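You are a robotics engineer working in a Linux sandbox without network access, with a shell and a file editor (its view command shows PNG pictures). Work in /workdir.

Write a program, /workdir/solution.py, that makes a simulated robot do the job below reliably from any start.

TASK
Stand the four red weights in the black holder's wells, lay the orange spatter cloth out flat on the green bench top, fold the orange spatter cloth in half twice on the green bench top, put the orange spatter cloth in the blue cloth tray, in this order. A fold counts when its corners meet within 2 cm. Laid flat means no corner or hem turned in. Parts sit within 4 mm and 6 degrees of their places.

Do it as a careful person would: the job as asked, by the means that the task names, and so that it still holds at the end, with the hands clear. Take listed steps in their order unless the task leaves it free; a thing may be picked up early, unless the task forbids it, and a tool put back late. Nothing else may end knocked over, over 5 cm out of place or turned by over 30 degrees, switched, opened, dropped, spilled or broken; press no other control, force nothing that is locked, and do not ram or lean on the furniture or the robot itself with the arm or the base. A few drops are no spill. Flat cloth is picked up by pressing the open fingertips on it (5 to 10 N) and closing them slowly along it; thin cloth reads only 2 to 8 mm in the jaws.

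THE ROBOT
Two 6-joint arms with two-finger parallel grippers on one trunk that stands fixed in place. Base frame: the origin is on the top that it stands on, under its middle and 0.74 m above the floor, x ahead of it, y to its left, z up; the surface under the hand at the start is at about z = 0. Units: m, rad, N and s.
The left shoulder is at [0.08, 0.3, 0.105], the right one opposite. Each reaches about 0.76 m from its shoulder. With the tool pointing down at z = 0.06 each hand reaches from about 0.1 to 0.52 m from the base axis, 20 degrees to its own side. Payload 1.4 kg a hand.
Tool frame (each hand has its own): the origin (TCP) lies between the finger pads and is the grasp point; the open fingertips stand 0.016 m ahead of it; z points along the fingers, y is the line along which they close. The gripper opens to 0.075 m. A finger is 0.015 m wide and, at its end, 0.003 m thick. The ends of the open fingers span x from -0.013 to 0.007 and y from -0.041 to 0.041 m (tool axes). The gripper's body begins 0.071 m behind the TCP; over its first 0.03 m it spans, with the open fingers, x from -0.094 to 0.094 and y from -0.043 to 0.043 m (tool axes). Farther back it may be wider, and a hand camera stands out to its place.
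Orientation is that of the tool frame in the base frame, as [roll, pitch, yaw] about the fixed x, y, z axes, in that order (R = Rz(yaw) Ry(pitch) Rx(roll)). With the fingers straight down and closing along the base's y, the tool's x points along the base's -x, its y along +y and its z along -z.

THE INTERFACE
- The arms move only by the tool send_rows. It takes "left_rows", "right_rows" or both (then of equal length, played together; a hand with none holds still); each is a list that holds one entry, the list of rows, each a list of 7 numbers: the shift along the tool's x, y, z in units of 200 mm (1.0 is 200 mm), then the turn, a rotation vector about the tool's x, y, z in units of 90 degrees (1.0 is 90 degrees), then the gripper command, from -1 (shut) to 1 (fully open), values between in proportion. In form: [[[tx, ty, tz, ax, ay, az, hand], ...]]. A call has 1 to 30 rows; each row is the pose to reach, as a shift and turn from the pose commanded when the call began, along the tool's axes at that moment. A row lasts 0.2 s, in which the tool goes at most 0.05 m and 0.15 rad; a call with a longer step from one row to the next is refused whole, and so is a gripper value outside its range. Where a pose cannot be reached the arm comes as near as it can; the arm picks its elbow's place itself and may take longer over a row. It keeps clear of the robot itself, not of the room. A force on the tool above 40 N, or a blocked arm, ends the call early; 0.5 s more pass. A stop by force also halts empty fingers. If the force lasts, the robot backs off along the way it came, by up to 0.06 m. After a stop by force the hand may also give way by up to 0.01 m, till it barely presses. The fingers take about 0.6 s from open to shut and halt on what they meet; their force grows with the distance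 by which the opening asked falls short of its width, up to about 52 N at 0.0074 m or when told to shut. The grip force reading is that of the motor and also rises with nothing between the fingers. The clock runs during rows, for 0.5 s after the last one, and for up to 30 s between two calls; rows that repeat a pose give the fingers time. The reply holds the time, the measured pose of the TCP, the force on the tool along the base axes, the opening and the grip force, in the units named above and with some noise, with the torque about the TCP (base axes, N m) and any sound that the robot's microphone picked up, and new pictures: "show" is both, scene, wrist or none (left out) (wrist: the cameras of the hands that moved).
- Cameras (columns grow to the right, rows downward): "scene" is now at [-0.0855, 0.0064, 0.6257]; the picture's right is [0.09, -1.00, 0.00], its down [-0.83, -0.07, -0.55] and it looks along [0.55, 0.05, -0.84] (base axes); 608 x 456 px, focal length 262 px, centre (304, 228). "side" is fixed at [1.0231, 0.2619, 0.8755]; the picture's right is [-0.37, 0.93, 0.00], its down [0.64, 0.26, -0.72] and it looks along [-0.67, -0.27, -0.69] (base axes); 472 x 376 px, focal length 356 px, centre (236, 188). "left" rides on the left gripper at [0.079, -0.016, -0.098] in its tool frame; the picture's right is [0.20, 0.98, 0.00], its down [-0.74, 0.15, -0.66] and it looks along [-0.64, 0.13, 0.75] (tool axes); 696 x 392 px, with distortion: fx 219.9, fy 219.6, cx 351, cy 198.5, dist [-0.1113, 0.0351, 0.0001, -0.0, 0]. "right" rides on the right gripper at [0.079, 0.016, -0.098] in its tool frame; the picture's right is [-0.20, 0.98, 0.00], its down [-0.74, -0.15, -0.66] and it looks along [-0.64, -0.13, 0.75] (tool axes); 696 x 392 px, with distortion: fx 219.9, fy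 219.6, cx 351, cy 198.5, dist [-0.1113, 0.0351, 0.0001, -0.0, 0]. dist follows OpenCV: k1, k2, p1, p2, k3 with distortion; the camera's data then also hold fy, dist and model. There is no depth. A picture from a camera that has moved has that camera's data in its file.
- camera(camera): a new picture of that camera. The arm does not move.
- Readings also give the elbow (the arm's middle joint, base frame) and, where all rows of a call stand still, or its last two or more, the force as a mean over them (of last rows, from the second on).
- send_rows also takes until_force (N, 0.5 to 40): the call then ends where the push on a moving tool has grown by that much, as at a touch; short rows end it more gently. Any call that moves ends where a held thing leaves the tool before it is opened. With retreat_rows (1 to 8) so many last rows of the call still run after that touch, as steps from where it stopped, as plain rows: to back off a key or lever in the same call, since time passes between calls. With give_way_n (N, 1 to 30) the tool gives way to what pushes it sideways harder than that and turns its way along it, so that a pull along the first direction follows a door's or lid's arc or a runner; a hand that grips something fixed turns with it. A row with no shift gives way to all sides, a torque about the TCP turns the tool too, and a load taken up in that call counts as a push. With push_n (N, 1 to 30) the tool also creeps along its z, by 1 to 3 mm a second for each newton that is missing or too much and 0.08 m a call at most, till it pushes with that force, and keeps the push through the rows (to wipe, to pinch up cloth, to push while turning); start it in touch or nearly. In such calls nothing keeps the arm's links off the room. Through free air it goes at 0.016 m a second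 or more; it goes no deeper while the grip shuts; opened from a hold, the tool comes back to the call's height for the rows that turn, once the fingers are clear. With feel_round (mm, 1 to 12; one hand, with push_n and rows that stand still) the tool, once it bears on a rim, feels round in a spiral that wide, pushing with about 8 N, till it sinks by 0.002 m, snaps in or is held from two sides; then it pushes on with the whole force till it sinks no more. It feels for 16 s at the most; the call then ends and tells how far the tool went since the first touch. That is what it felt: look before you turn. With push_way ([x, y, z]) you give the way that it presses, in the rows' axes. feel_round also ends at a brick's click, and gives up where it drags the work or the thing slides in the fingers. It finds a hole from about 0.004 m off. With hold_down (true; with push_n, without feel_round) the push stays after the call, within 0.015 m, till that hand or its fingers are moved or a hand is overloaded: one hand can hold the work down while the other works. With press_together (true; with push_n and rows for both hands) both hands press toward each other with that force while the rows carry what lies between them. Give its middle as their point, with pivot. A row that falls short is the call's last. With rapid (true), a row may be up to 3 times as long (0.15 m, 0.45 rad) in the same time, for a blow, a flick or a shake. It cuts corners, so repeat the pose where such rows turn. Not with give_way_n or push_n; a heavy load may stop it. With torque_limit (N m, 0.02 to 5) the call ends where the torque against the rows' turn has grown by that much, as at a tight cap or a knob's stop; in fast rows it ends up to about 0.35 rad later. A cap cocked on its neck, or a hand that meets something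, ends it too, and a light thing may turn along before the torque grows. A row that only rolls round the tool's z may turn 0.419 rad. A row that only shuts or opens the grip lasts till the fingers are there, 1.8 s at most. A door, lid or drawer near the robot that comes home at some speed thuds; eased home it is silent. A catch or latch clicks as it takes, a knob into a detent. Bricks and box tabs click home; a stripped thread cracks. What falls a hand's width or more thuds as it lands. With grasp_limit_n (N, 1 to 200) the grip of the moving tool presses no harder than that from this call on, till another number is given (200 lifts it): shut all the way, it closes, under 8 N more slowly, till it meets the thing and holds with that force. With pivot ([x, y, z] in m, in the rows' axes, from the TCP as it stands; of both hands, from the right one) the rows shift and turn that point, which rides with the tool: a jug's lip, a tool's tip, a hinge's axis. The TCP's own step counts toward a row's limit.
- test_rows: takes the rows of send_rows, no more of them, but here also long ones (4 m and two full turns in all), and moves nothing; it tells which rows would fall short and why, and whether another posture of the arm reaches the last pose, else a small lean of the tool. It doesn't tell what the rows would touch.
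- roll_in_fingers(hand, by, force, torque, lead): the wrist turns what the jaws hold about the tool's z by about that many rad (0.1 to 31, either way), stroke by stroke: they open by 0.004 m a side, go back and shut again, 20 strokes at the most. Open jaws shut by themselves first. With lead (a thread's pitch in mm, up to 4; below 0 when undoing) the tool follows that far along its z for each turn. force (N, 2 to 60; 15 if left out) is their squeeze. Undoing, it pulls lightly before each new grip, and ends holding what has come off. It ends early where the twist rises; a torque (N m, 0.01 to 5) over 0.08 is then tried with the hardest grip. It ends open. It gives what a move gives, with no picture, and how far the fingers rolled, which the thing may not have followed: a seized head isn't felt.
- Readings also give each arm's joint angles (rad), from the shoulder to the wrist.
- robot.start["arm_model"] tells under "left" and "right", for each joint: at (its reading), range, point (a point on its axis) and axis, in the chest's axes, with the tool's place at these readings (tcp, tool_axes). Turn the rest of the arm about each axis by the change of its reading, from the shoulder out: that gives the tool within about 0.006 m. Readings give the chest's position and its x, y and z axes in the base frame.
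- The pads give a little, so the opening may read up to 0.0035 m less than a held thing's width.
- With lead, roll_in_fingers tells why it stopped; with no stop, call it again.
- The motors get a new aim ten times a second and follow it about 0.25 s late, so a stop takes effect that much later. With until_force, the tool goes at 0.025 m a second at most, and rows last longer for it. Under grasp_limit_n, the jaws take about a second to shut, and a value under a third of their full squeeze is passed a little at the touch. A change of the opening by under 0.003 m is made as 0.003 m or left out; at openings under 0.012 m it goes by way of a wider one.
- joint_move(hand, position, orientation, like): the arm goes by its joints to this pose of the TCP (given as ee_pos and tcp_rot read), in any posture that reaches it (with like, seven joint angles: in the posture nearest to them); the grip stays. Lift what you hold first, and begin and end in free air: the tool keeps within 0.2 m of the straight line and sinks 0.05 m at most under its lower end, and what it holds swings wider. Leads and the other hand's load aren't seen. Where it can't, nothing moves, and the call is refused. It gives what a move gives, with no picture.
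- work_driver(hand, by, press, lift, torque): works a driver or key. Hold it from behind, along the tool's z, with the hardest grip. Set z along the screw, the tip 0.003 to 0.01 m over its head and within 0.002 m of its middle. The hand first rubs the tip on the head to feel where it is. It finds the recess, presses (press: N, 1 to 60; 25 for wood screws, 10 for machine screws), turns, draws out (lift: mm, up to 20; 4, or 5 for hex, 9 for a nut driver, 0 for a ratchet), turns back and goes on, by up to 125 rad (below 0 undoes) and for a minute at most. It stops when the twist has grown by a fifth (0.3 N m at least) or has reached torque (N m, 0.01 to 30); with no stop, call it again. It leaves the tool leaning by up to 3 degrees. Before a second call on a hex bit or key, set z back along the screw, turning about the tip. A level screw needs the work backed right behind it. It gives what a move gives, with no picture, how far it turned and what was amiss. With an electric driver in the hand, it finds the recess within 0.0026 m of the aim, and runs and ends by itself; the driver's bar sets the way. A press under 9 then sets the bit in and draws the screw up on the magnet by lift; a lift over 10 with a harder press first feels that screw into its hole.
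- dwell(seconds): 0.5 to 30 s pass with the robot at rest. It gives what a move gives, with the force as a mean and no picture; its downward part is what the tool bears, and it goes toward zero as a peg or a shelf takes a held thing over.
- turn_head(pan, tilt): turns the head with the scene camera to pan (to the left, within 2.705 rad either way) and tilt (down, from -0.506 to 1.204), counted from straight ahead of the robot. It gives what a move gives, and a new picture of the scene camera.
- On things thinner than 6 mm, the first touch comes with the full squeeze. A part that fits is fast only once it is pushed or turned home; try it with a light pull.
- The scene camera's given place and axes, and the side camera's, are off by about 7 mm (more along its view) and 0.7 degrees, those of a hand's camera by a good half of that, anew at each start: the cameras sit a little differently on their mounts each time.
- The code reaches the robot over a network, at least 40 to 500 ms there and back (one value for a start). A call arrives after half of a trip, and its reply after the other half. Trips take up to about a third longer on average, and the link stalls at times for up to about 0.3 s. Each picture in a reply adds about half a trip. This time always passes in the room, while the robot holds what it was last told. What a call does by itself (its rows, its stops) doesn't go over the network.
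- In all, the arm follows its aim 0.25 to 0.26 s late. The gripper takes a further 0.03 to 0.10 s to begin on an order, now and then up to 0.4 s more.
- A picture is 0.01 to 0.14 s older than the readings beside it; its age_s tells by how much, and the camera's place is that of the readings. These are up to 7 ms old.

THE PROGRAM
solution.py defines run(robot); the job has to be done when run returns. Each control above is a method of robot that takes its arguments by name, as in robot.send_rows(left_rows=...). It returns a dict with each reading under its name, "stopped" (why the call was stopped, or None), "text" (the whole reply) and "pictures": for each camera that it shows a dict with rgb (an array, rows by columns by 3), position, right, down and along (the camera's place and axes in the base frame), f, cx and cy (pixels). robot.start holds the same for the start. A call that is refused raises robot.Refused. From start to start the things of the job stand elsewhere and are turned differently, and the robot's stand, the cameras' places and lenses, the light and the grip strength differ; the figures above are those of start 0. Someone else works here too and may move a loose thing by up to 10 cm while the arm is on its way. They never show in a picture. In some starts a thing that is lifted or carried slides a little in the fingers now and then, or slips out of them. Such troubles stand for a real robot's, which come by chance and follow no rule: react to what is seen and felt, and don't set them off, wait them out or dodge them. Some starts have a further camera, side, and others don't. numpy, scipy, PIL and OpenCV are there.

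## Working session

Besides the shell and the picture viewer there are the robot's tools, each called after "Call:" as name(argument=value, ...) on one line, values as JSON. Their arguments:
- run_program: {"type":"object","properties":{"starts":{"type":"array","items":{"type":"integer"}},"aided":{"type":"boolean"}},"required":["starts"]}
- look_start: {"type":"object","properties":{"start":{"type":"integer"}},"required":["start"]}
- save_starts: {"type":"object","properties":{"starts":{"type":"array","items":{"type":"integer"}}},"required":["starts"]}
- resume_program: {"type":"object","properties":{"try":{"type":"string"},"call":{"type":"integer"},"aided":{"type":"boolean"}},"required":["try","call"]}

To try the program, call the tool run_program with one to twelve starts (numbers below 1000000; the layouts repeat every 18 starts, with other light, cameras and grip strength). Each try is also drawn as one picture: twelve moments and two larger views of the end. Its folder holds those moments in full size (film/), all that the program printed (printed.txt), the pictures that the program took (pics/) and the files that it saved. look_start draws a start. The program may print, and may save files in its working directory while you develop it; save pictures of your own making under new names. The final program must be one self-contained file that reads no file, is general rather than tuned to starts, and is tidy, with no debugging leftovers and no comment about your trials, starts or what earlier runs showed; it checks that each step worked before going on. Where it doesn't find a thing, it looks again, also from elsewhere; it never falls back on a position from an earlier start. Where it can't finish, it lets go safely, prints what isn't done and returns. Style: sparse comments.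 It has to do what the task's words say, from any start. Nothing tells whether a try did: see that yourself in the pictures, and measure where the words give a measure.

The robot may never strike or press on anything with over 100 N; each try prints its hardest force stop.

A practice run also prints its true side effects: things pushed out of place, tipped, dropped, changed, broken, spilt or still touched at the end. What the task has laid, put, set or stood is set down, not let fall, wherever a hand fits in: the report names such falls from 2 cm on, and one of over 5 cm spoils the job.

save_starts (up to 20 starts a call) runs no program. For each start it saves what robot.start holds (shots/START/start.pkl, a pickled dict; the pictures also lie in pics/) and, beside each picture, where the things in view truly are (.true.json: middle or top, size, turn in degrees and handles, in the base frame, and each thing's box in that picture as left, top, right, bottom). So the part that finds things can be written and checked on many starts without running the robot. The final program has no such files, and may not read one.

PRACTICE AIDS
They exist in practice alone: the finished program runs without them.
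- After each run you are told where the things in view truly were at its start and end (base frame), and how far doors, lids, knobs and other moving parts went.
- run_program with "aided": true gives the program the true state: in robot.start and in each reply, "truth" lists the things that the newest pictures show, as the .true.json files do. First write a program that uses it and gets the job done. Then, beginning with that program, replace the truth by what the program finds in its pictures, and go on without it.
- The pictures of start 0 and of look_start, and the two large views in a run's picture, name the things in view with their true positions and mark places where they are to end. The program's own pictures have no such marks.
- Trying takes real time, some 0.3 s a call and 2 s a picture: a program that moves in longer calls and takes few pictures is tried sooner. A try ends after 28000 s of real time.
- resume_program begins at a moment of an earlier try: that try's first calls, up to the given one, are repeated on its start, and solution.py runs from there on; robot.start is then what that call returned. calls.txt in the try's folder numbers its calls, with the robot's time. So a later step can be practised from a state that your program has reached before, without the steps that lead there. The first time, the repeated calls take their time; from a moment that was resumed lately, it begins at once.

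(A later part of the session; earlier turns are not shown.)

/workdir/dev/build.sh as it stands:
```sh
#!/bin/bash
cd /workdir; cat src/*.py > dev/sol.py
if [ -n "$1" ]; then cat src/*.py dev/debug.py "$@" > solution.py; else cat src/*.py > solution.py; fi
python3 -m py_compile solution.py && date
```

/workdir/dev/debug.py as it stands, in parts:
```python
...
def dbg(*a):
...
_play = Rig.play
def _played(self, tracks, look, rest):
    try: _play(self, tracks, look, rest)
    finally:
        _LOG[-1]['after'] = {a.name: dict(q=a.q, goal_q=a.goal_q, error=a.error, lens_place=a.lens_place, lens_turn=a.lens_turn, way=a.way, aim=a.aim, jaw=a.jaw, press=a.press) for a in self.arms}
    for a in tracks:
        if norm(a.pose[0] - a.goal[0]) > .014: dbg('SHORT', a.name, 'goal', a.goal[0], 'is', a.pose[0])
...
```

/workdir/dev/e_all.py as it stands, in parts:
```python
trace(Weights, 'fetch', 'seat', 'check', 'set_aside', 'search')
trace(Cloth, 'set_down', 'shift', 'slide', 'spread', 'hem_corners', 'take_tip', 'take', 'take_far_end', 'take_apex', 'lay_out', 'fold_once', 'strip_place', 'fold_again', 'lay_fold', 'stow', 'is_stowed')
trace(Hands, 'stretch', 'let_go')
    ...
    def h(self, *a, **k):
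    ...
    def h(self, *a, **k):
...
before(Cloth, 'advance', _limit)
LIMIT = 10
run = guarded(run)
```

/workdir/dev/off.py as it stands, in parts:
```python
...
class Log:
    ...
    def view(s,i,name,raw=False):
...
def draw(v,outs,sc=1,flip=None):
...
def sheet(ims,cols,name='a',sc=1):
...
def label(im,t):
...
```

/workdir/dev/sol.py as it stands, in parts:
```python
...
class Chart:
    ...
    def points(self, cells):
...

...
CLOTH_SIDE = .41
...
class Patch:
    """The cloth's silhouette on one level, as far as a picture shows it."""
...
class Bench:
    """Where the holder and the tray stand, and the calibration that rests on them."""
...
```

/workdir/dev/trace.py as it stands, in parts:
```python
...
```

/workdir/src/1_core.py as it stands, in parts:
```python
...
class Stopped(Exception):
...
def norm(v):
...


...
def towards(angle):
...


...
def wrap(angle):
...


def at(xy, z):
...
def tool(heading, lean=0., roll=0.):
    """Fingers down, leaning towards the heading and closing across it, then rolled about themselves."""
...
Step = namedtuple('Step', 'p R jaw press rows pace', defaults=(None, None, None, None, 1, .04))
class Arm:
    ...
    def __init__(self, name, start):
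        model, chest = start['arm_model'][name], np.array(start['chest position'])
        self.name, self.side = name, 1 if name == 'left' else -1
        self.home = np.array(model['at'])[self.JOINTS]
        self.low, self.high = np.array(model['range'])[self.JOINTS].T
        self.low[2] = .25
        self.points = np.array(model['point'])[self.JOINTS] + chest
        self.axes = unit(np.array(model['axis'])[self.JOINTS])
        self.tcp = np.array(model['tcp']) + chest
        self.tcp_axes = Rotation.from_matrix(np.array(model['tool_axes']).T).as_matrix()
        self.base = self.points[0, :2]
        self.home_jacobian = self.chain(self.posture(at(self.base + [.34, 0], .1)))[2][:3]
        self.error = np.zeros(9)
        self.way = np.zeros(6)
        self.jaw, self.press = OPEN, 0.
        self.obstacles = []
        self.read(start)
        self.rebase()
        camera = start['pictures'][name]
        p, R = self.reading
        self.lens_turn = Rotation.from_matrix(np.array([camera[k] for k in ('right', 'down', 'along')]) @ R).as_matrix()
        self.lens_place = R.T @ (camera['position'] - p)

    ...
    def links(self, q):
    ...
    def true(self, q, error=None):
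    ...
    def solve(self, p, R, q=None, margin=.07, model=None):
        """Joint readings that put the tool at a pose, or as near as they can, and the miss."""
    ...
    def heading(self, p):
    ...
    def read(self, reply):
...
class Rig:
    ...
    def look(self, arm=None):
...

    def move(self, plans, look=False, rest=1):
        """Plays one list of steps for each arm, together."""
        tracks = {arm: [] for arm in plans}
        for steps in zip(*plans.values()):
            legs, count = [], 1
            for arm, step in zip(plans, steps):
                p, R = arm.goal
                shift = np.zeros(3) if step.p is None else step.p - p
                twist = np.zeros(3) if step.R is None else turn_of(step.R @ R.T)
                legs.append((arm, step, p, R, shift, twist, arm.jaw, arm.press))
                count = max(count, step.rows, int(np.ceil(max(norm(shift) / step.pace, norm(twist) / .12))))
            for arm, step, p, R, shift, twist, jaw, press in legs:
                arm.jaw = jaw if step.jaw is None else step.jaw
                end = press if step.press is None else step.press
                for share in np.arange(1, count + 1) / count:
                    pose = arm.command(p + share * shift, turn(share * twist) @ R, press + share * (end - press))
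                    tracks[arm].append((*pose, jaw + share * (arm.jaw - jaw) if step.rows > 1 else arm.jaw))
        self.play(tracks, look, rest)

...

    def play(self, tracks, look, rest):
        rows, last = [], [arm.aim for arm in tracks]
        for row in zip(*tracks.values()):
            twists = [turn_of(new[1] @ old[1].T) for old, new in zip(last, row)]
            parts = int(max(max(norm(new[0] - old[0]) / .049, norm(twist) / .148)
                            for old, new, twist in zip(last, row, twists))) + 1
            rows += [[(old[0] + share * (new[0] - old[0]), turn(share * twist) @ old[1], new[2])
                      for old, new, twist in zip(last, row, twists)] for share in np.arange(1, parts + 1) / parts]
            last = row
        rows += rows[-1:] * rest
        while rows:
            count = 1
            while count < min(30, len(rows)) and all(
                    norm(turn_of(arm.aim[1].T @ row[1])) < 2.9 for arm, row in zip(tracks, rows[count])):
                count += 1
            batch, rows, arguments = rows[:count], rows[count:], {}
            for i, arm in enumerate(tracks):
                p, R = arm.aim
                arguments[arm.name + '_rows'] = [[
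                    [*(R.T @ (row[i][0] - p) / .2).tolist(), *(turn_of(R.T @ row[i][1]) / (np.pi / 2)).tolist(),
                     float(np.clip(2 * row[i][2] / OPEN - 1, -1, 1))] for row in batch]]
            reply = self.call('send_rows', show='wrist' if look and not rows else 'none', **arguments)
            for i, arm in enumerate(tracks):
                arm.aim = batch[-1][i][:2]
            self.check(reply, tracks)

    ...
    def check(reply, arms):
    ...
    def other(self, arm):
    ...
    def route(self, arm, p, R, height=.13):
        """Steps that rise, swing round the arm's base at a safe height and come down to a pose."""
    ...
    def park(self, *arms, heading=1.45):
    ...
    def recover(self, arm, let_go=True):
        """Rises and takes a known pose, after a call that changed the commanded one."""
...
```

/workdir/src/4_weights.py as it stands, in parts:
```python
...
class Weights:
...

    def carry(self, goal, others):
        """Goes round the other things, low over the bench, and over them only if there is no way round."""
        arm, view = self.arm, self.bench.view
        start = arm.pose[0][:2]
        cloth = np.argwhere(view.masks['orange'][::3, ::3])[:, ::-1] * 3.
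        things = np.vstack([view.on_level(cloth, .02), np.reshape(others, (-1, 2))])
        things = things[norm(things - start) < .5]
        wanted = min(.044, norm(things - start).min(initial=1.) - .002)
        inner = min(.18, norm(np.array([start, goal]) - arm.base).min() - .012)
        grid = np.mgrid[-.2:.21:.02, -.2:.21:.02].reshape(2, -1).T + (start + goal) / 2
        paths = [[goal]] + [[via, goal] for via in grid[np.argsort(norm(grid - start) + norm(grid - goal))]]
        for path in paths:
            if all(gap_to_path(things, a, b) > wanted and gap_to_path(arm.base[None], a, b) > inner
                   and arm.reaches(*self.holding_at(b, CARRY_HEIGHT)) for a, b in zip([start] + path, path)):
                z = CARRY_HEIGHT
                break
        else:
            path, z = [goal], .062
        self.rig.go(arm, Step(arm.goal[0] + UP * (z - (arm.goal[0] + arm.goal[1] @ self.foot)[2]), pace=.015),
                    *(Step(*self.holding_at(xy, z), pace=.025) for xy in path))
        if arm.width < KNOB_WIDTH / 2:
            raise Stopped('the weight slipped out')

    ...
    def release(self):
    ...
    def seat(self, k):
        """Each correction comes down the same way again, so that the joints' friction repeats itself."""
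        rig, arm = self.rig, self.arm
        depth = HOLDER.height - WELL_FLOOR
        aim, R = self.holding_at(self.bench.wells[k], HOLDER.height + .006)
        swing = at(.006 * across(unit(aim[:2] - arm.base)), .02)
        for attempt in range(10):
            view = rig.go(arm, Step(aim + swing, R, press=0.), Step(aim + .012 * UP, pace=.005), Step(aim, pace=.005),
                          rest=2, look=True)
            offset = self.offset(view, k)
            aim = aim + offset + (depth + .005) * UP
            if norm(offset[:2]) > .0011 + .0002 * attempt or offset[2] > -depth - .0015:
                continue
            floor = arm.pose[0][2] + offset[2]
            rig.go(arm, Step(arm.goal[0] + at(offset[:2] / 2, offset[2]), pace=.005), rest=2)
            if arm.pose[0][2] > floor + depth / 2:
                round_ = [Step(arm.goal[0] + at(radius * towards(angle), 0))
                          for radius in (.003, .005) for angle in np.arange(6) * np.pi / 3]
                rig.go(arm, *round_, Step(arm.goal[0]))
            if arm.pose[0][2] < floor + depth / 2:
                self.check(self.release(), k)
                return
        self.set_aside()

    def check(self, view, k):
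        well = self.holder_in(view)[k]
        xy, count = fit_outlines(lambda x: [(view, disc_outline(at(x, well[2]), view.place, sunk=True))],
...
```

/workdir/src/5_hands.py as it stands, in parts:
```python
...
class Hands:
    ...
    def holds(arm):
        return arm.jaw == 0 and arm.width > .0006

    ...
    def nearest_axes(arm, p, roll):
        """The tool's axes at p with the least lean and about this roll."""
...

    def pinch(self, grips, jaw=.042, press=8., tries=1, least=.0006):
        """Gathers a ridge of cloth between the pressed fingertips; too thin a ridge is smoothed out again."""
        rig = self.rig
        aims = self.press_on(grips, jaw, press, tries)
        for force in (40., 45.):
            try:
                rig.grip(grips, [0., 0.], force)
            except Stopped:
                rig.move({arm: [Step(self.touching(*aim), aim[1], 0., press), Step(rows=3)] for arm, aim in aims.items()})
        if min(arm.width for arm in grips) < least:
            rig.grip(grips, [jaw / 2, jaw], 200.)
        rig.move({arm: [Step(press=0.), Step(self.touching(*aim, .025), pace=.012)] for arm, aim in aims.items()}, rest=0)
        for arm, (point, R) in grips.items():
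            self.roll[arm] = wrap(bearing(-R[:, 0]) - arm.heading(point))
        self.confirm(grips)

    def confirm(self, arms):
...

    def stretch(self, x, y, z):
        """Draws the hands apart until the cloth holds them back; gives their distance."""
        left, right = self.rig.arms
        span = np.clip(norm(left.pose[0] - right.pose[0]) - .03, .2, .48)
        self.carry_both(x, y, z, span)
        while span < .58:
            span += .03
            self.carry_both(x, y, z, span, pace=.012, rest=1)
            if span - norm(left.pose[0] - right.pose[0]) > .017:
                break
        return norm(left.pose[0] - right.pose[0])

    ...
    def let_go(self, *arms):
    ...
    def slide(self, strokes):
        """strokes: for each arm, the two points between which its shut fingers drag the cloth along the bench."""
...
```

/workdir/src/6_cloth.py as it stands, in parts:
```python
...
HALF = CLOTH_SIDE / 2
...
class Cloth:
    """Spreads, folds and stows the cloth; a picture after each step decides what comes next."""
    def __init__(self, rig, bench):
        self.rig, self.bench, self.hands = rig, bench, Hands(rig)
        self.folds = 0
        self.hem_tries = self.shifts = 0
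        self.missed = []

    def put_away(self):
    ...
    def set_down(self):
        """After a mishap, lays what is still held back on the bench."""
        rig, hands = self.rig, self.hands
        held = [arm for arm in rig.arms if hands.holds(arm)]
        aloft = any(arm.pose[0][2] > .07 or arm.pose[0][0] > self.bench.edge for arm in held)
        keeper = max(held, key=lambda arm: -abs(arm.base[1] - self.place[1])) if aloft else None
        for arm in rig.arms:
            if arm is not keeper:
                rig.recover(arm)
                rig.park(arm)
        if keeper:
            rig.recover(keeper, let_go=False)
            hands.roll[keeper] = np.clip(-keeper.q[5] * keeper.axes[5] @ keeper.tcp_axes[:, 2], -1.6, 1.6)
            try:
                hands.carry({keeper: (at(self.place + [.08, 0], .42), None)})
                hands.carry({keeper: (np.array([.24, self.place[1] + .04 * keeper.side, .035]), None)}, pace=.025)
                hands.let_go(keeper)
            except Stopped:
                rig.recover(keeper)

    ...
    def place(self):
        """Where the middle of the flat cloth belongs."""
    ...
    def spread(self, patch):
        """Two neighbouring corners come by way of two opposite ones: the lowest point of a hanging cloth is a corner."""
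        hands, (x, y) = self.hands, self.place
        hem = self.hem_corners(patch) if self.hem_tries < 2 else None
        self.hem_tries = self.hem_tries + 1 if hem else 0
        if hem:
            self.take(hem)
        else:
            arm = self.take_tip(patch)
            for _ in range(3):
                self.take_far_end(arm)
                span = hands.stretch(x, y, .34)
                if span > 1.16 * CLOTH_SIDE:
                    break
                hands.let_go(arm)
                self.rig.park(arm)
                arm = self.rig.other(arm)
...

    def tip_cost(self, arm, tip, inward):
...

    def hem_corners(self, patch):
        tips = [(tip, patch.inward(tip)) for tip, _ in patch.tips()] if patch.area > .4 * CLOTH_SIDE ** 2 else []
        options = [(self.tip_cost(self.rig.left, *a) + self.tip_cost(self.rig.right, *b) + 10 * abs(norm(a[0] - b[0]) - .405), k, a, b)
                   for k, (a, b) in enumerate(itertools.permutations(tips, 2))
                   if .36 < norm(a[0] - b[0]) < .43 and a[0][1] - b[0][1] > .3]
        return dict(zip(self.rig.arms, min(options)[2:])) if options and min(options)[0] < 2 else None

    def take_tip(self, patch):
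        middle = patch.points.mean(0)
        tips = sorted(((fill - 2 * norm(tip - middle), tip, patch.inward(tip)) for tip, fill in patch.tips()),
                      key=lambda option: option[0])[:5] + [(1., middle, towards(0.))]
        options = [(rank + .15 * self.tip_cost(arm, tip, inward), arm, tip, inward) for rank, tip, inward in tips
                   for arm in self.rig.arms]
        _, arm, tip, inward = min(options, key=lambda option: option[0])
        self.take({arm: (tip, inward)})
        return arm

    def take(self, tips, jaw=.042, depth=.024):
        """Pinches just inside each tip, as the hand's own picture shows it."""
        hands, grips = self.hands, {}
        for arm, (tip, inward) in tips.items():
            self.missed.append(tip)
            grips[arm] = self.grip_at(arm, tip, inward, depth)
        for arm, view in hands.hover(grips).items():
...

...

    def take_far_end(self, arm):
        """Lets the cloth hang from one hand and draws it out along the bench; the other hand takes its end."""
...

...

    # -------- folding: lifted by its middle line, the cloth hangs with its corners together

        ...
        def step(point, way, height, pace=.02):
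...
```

```bash
cd /workdir/dev && python3 - <<'EOF'
from off import *
L=Log('/workdir/runs/031_start16'); a=L.rig.left
for e in L.log:
    if e['n'] in(121,123,124): print(e['n'],e['after']['left']['goal_q'] if 'after' in e else '',e['arms']['left']['q'],e['reply']['left_ee_pos'],e['reply']['left_joint angles'])
for q2 in np.arange(0,.9,.1):
    P=a.links(np.array([0,1,q2,0,1.57,0]))[0]; print(round(q2,1),round(norm(P[3]-P[1]),4),end='; ')
print(); print(L.start['arm_model']['left']['range']); print(a.points)
e=[e for e in L.log if e['n']==123][0]['after']['left']
for k in e: setattr(a,k,e[k])
p=np.array([.42,.148,.04]); 
for s in L.rig.route(a,p,tool(0.)): print(s.p,a.solve(s.p,s.R))
EOF
```

```text
121 [ 0.2637  1.1413  0.5342  1.028   1.6244 -1.4919] [ 0.2678  1.1567  0.512   1.0479  1.6016 -1.4958] [0.6581, 0.1866, 0.028] [0.269, 1.152, 0.0, 0.522, 1.042, 1.6, -1.496]
123 [ 0.2651  1.1204  0.28    1.2508  1.6246 -1.5023] [ 0.2648  1.1083  0.3073  1.225   1.6189 -1.498 ] [0.6531, 0.1928, 0.1097] [0.265, 1.103, 0.0, 0.318, 1.22, 1.62, -1.499]
124 [ 0.2651  1.0828  0.3684  1.1945  1.62   -1.4992] [ 0.2651  1.0828  0.3684  1.1945  1.62   -1.4992] [0.6523, 0.193, 0.1068] [0.265, 1.075, 0.0, 0.384, 1.187, 1.621, -1.499]
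0.0 0.5126; 0.1 0.5151; 0.2 0.5162; 0.3 0.5161; 0.4 0.5147; 0.5 0.512; 0.6 0.508; 0.7 0.5027; 0.8 0.4962; 
[[-2.58309, 3.01942], [-1.53589, 2.05949], [0.0, 0.0], [0.03491, 3.05433], [-1.53589, 1.53589], [0.03491, 3.10669], [-2.05949, 2.05949]]
[[0.0599 0.3    0.0641]
 [0.0799 0.2998 0.105 ]
 [0.1919 0.2986 0.3441]
 [0.444  0.296  0.3533]
 [0.4829 0.2956 0.279 ]
 [0.4432 0.2955 0.244 ]]
[0.6565 0.2039 0.13  ] (array([ 0.2677,  0.8656,  0.7646,  0.9213,  1.634 , -1.5051]), np.float64(1.5451010185717024e-05))
[0.5976 0.18   0.13  ] (array([ 0.3241,  0.8488,  0.6917,  1.1365,  1.6284, -1.0002]), np.float64(9.252500373579827e-06))
[0.5382 0.1627 0.13  ] (array([ 0.3587,  0.8073,  0.7017,  1.2928,  1.6121, -0.517 ]), np.float64(6.200523241931895e-06))
[0.4788 0.1521 0.13  ] (array([ 0.3767,  0.7051,  0.8535,  1.3678,  1.5943, -0.0529]), np.float64(1.9242195588809288e-05))
[0.42  0.148 0.13 ] (array([0.3851, 0.5638, 1.0849, 1.4033, 1.5823, 0.3986]), np.float64(8.473269372819969e-07))
[0.42  0.148 0.04 ] (array([0.3862, 0.6656, 1.2933, 1.193 , 1.585 , 0.3995]), np.float64(9.83743577392164e-07))
```

```bash
cd /workdir/dev && python3 - <<'EOF'
from off import *
L=Log('/workdir/runs/031_start1'); a=L.rig.right
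ims=[]
for i,e in enumerate(L.log):
    if 36<=e['n']<=50 and 'after' in e:
        v=L.view(i,'right') if 'right' in e['reply'].get('pictures',{}) else None
        s=e['after']['right']; a.error=s['error']
        T=[t['centre'] for t in e['reply'].get('truth',[]) if 'weight' in t['name'] and norm(np.array(t['centre'][:2])-[.346,-.346])<.03]
        print(e['n'],'goal',a.true(s['goal_q'])[0],'is',a.true(s['q'])[0],np.round(e['reply']['right_contact_force']),e['reply']['right_width'],T[:1] if v else '')
        if v and len(ims)<4: ims.append(label(draw(v,[],2)[300:784,450:950],e['n']))
sheet(ims,4,sc=.8)
EOF
grep "fit" ../runs/031_start1/dbg.txt | awk '{n=substr($1,2)+0} n>=37&&n<=42' | cut -c1-100
```

```text
36 goal [ 0.347  -0.2744  0.0741] is [ 0.3504 -0.2751  0.0673] [ 5.  0. -2.] 0.0211 
37 goal [ 0.3469 -0.2744  0.0661] is [ 0.3459 -0.2748  0.0618] [2. 1. 3.] 0.0211 []
38 goal [ 0.3492 -0.2764  0.0701] is [ 0.3494 -0.2749  0.0667] [-0.  1. -0.] 0.0211 []
39 goal [ 0.3478 -0.2783  0.0691] is [ 0.3481 -0.2759  0.0666] [ 1. -0.  0.] 0.0211 []
40 goal [ 0.3476 -0.2786  0.0509] is [ 0.3509 -0.2767  0.058 ] [ 3. -1.  9.] 0.0211 
41 goal [ 0.3476 -0.2786  0.0509] is [ 0.3505 -0.2762  0.0584] [4. 1. 7.] 0.0211 
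42 goal [ 0.3475 -0.2789  0.0679] is [ 0.3471 -0.2779  0.0656] [ 1.  1. -0.] 0.0211 []
43 goal [ 0.3525 -0.2777  0.0674] is [ 0.3526 -0.2771  0.0647] [-0. -1. -0.] 0.0211 []
44 goal [ 0.3525 -0.2774  0.0506] is [ 0.3514 -0.2773  0.0575] [ 3.  0. 10.] 0.0211 
45 goal [ 0.3524 -0.2774  0.0506] is [ 0.3511 -0.2761  0.0579] [4. 0. 7.] 0.0211 
46 goal [ 0.3525 -0.277   0.0676] is [ 0.3519 -0.2756  0.0644] [1. 1. 0.] 0.0211 []
47 goal [ 0.3527 -0.2773  0.0519] is [ 0.351  -0.2761  0.0572] [1. 1. 9.] 0.0211 
48 goal [ 0.3527 -0.2774  0.0519] is [ 0.3508 -0.2747  0.058 ] [4. 0. 6.] 0.0211 
49 goal [ 0.3529 -0.2776  0.0689] is [ 0.3529 -0.2759  0.0666] [ 1.  1. -1.] 0.0211 []
50 goal [ 0.3528 -0.2778  0.0509] is [ 0.3536 -0.2761  0.0565] [3. 0. 9.] 0.0211 
[37 94]   fit [ 0.3095 -0.3144  0.0074  0.0024] [29]
[37 94]   fit [ 0.3435 -0.2757  0.0204] [20]
[38 96]   fit [ 0.3093 -0.3143  0.0051  0.0024] [31]
[38 96]   fit [ 0.347  -0.2758  0.0255] [19]
[39 98]   fit [ 0.3093 -0.3143  0.0099  0.0022] [30]
[39 98]   fit [ 0.3458 -0.2768  0.0254] [20]
[42 106]   fit [ 0.3092 -0.3145  0.0103  0.0023] [31]
[42 106]   fit [ 0.3403 -0.2788  0.0248] [20]
```

View /workdir/view/a.png

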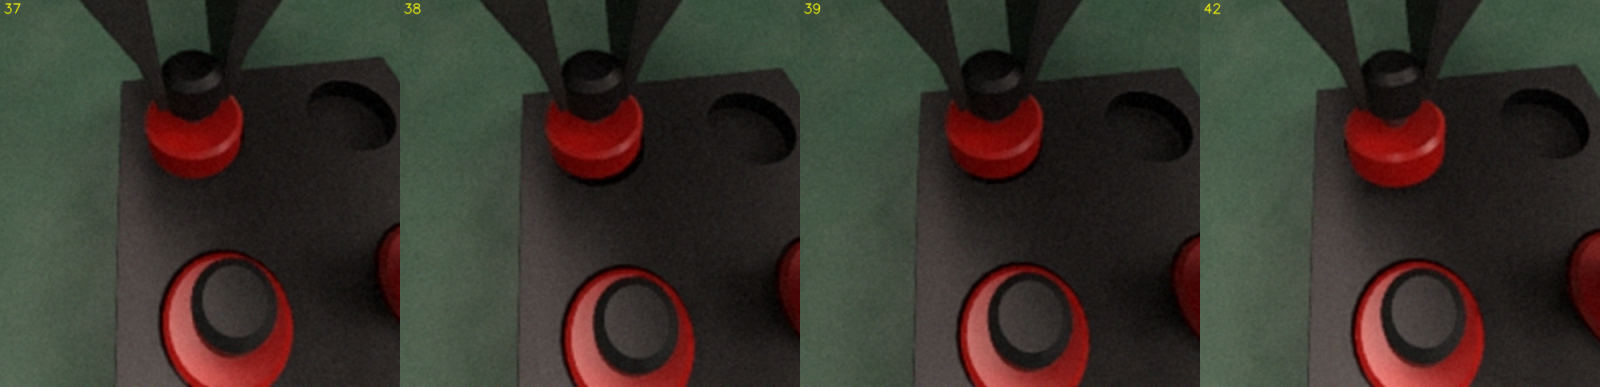

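```bash
cd /workdir && python3 - <<'EOF'
def edit(p, *pairs):
    s=open(p).read()
    for a,b in pairs:
        assert s.count(a)==1,(p,a,s.count(a)); s=s.replace(a,b)
    open(p,'w').write(s)
open('dev/ed.py','w').write('''def edit(p, *pairs):
    p='/workdir/'+p; s=open(p).read()
    for a,b in pairs:
        assert s.count(a)==1,(p,a,s.count(a)); s=s.replace(a,b)
    open(p,'w').write(s)
def between(p, a, b, new):
    p='/workdir/'+p; s=open(p).read(); i=s.index(a); j=s.index(b,i) if b else len(s)
    open(p,'w').write(s[:i]+new+s[j:])
''')
import sys; sys.path.insert(0,'dev')
from ed import *
edit('src/1_core.py',
 ("self.low[2] = .25","self.low[2] = .42"),
 ("    def move(self, plans, look=False, rest=1):","    def move(self, plans, look=False, rest=1, rapid=False):"),
 ("max(norm(shift) / step.pace, norm(twist) / .12))))","max(norm(shift) / step.pace, norm(twist) / (.36 if rapid else .12)))))"),
 ("        self.play(tracks, look, rest)","        self.play(tracks, look, rest, rapid)"),
 ("    def play(self, tracks, look, rest):","    def play(self, tracks, look, rest, rapid):"),
 ("for old, new, twist in zip(last, row, twists))) + 1","for old, new, twist in zip(last, row, twists)) / (3 if rapid else 1)) + 1"),
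 ("batch, rows, arguments = rows[:count], rows[count:], {}","batch, rows, arguments = rows[:count], rows[count:], {'rapid': True} if rapid else {}"))
edit('dev/debug.py',("def _played(self, tracks, look, rest):","def _played(self, tracks, *a):"),("_play(self, tracks, look, rest)","_play(self, tracks, *a)"))
edit('src/4_weights.py',
 ("        for attempt in range(10):\n","        misses = 0\n        for attempt in range(10):\n"),
 ("""                self.check(self.release(), k)
                return
""","""                self.check(self.release(), k)
                return
            misses += 1
            if misses == 3:
                break
"""))
edit('src/5_hands.py',("arm.width > .0006","arm.width > .0002"),("least=.0006","least=.0003"))
between('src/5_hands.py',"    def carry(self","    def stretch",'''    def carry(self, *legs, pace=.035, rest=0, rapid=False):
        """Each leg gives each arm a place, and the bearing in which the cloth leaves its fingers there, or None."""
        plans = {arm: [] for arm in legs[0]}
        for goals in legs:
            starts = {arm: (steps[-1].p if steps else arm.goal[0], self.roll[arm]) for arm, steps in plans.items()}
            shares = np.linspace(0, 1, 2 + int(max(norm(goals[arm][0] - starts[arm][0]) for arm in goals) / .07))[1:]
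            for arm, (goal, body) in goals.items():
                start, roll = starts[arm]
                if body is not None:
                    self.roll[arm] = np.clip(wrap(body + (self.facing[arm] < 0) * np.pi - arm.heading(goal)), -1.6, 1.6)
                path = [(start + share * (goal - start), roll + share * (self.roll[arm] - roll)) for share in shares]
                plans[arm] += [Step(p, self.nearest_axes(arm, p, roll), press=0., pace=pace) for p, roll in path]
        self.rig.move(plans, rest=rest, rapid=rapid)
        self.confirm(plans)

    def carry_both(self, path, y, span, behind=0., **options):
        """Takes two corners abreast along a path of x and z."""
        self.carry(*({arm: (np.array([x, y + arm.side * span / 2, z]), -arm.side * (np.pi / 2 + behind))
                      for arm in self.rig.arms} for x, z in path), **options)

''')
edit('src/5_hands.py',("self.carry_both(x, y, z, span)","self.carry_both([(x, z)], y, span)"),("self.carry_both(x, y, z, span, pace","self.carry_both([(x, z)], y, span, pace"))
edit('src/6_cloth.py',
 ("""        else:
            self.folds = 0
            self.spread(patch)
""","""        elif self.overhangs(patch) and self.shifts < 2:
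            self.shifts += 1
            self.draw_back(patch)
        else:
            self.folds = self.shifts = 0
            self.spread(patch)
"""),
 ("""            try:
                hands.carry({keeper: (at(self.place + [.08, 0], .42), None)})
                hands.carry({keeper: (np.array([.24, self.place[1] + .04 * keeper.side, .035]), None)}, pace=.025)
""","""            try:
                hands.carry({keeper: (at(self.place + [.08, 0], .42), None)},
                            {keeper: (np.array([.24, self.place[1] + .04 * keeper.side, .035]), None)}, pace=.03)
"""),
 ("self.hem_corners(patch) if self.hem_tries < 2 else None","self.hem_corners(patch) if self.hem_tries < 3 else None"))
between('src/6_cloth.py',"    def hem_corners","    def take(self",'''    def hem_corners(self, patch):
        """The far corners of a cloth that lies nearly open, or else its near ones."""
        options = []
        for ahead in (1, -1) if patch.area > .55 * CLOTH_SIDE ** 2 else ():
            tips = {arm: patch.rim[np.argmax(patch.rim @ [ahead, arm.side])] for arm in self.rig.arms}
            tips = {arm: (tip, patch.inward(tip)) for arm, tip in tips.items()}
            span = norm(np.subtract(*(tip for tip, _ in tips.values())))
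            if .3 < span < .44:
                options.append((20 * abs(span - CLOTH_SIDE) - ahead + sum(self.tip_cost(arm, *tips[arm]) for arm in tips), tips))
        cost, tips = min(options, key=lambda option: option[0], default=(np.inf, None))
        return tips if cost < 3.5 else None

    def take_tip(self, patch):
        middle = patch.points.mean(0)
        tips = sorted(((fill - 2 * norm(tip - middle), tip, patch.inward(tip)) for tip, fill in patch.tips()),
                      key=lambda option: option[0])[:5] + [(1., middle, towards(0.))]
        options = [(rank + .15 * self.tip_cost(arm, tip, inward) + .08 * (arm is self.bench.holder_arm), arm, tip, inward)
                   for rank, tip, inward in tips for arm in self.rig.arms]
        _, arm, tip, inward = min(options, key=lambda option: option[0])
        self.take({arm: (tip, inward)})
        return arm

''')
between('src/6_cloth.py',"    def take_far_end","    # -------- folding",'''    def take_second(self, arm, within, reach, **options):
        """While the other hand holds on, takes the point of the outline that reaches farthest."""
        rig = self.rig
        for _ in range(3):
            patch = Patch(rig.look())
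            rim = patch.rim[within(patch.rim)]
            if not len(rim):
                break
            tip = rim[np.argmax(reach(rim))]
            try:
                return self.take({arm: (tip, patch.inward(tip))}, **options)
            except Stopped:
                self.hands.confirm([rig.other(arm)])
                rig.recover(arm)
                rig.park(arm)
        raise Stopped('no second corner could be taken')

    def take_far_end(self, arm):
        """Lets the cloth hang from one hand and draws it out along the bench; the other hand takes its end."""
        hands, edge, y = self.hands, self.bench.edge, self.place[1]
        back = .04 * (arm is self.bench.tray_arm)
        top, end = np.array([edge - .17 - back, y - .1 * arm.side, .52]), np.array([edge - .08 - back, y + .42 * arm.side, .18])
        hands.carry({arm: (at(.7 * arm.goal[0] + .3 * top, .22), None)}, {arm: (top, None)}, rest=1)
        hands.carry({arm: (end, -arm.side * np.pi / 2)}, rest=1)
        self.take_second(self.rig.other(arm), lambda rim: (end[1] - rim[:, 1]) * arm.side > .15, lambda rim: norm(rim - end[:2]))

    def take_apex(self, span):
        """Lays the doubled triangle down; one hand lets go and takes the upper corner at its apex."""
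        hands, (x, y) = self.hands, self.place
        arm = min(self.rig.arms, key=lambda arm: abs(arm.base[1] - y + .03))
        hands.carry_both([(x + .15, .3), (.25, .1)], y - .02 * arm.side, span, pace=.03)
        hands.carry({arm: (np.array([.23, y + .09 * arm.side, .04]), None)})
        hands.let_go(arm)
        self.rig.park(arm)
        self.take_second(arm, lambda rim: np.abs(rim[:, 1] - y) < .2, lambda rim: rim[:, 0], jaw=.036, depth=.021)

    def lay_out(self, span):
        """Swings the lower hem in and lays the cloth away from it, so that the held corners drop over the bench's edge."""
        hands, edge, y = self.hands, self.bench.edge, self.place[1]
        x = max(edge - .335, .24)
        swing = [(x + .08, .435), (x + .04, .44), (x, .44), (x, .41), (x + .02, .37)]
        down = np.linspace((x + .05, .33), (edge, .07), 11), np.linspace((edge + .025, .06), (edge + .07, .035), 3)
        for attempt in range(3):
            hands.carry_both([(x + .12, .435)], y, span, .7, pace=.025, rest=4)
            hands.carry_both(np.vstack([swing, *down]), y, span, .7, pace=.06, rapid=True, rest=1)
            patch = Patch(self.rig.look(), (edge - .25, y), (.24, .35))
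            if patch.area > .25 * CLOTH_SIDE ** 2:
                hem = self.near_hem(patch, y)
                if hem.max() < edge - .285 or attempt and np.median(hem) < edge - .265 and patch.area > .5 * CLOTH_SIDE ** 2:
                    return hands.let_go(*self.rig.arms)
        raise Stopped('the cloth has not opened')

    @staticmethod
    def near_hem(patch, y):
        return np.array([patch.points[np.abs(patch.points[:, 1] - y - aside) < .004, 0].min(initial=1.)
                         for aside in np.linspace(-.12, .12, 13)])

    def overhangs(self, patch):
        at_edge = patch.rim[patch.rim[:, 0] > self.bench.edge - .008, 1]
        return patch.area > .4 * CLOTH_SIDE ** 2 and len(at_edge) > 0 and np.ptp(at_edge) > .2

    def draw_back(self, patch):
        y = np.percentile(patch.points[:, 1], [3, 97]).mean()
        self.slide(np.array([np.percentile(self.near_hem(patch, y), 70) + HALF, y]), 0., CLOTH_SIDE, self.place, 0.)

''')
edit('dev/e_all.py',("'stow', 'is_stowed')","'stow', 'is_stowed', 'draw_back')"),("LIMIT = 10","LIMIT = 12\nafter(Cloth, 'lay_out', lambda *a: 0)\n_nh = Cloth.near_hem\ndef _near(patch, y):\n    h = _nh(patch, y); dbg('   hem', np.round(h * 1000).astype(int), 'area %.2f' % (patch.area / CLOTH_SIDE ** 2)); return h\nCloth.near_hem = staticmethod(_near)"))
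EOF
dev/build.sh dev/trace.py dev/e_all.py
cat > dev/t_fake.py <<'EOF'
"""plays cloth moves against a fake robot that just follows, to count rows and catch exceptions"""
from off import *
L=Log('/workdir/runs/031_start16'); rig=L.rig
class Fake:
    class Refused(Exception): pass
def call(name,**kw):
    if name=='send_rows':
        rows={k:np.array(v[0]) for k,v in kw.items() if k.endswith('_rows')}
        r=next(iter(rows.values())); st=np.diff(np.vstack([np.zeros(7),r]),axis=0)
        print('  rows',len(r),'max step %.3f turn %.2f'%(.2*norm(st[:,:3]).max(),1.57*norm(st[:,3:6]).max()),kw.get('rapid',''))
    for a in rig.arms: a.q=a.goal_q; a.width=.002
    return {'stopped':None}
rig.call=call
i=[i for i,e in enumerate(L.log) if e.get('tag','').endswith('lay_out')][0]
v=L.view(i,'scene'); rig.look=lambda arm=None:v
b=Bench(rig); b.holder,b.tray,b.edge=L.holder,L.tray,.592; b.holder_arm,b.tray_arm=rig.right,rig.left
c=Cloth(rig,b); h=c.hands
for a in rig.arms: h.facing[a]=-1; h.roll[a]=0.; a.jaw=0
h.carry_both([(.34,.42)],0,.39)
try: c.lay_out(.39)
except Stopped as e: print(e)
print(c.near_hem(Patch(v,(.34,0),(.24,.35)),0))
EOF
cd dev && python3 t_fake.py
```

```text
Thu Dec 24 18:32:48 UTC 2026
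  rows 15 max step 0.028 turn 0.14 
  rows 8 max step 0.020 turn 0.12 
  rows 20 max step 0.050 turn 0.20 True
  rows 28 max step 0.041 turn 0.07 
  rows 20 max step 0.050 turn 0.20 True
  rows 28 max step 0.041 turn 0.07 
  rows 20 max step 0.050 turn 0.20 True
the cloth has not opened
[0.334 0.33  0.326 0.326 0.326 0.33  0.324 0.324 0.32  0.32  0.324 0.328 0.33 ]
```

```bash
cd /workdir && python3 - <<'EOF'
import sys; sys.path.insert(0,'dev')
from ed import *
edit('src/6_cloth.py',
 ("""        down = np.linspace((x + .05, .33), (edge, .07), 11), np.linspace((edge + .025, .06), (edge + .07, .035), 3)
        for attempt in range(3):
""","""        for attempt in range(3):
            down = np.linspace((x + .05, .33), (edge - .01, .08), 11), np.linspace((edge, .065), (edge + .07 - .02 * attempt, .035), 4)
"""))
EOF
dev/build.sh dev/trace.py dev/e_all.py
```

```text
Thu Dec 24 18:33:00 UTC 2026
```

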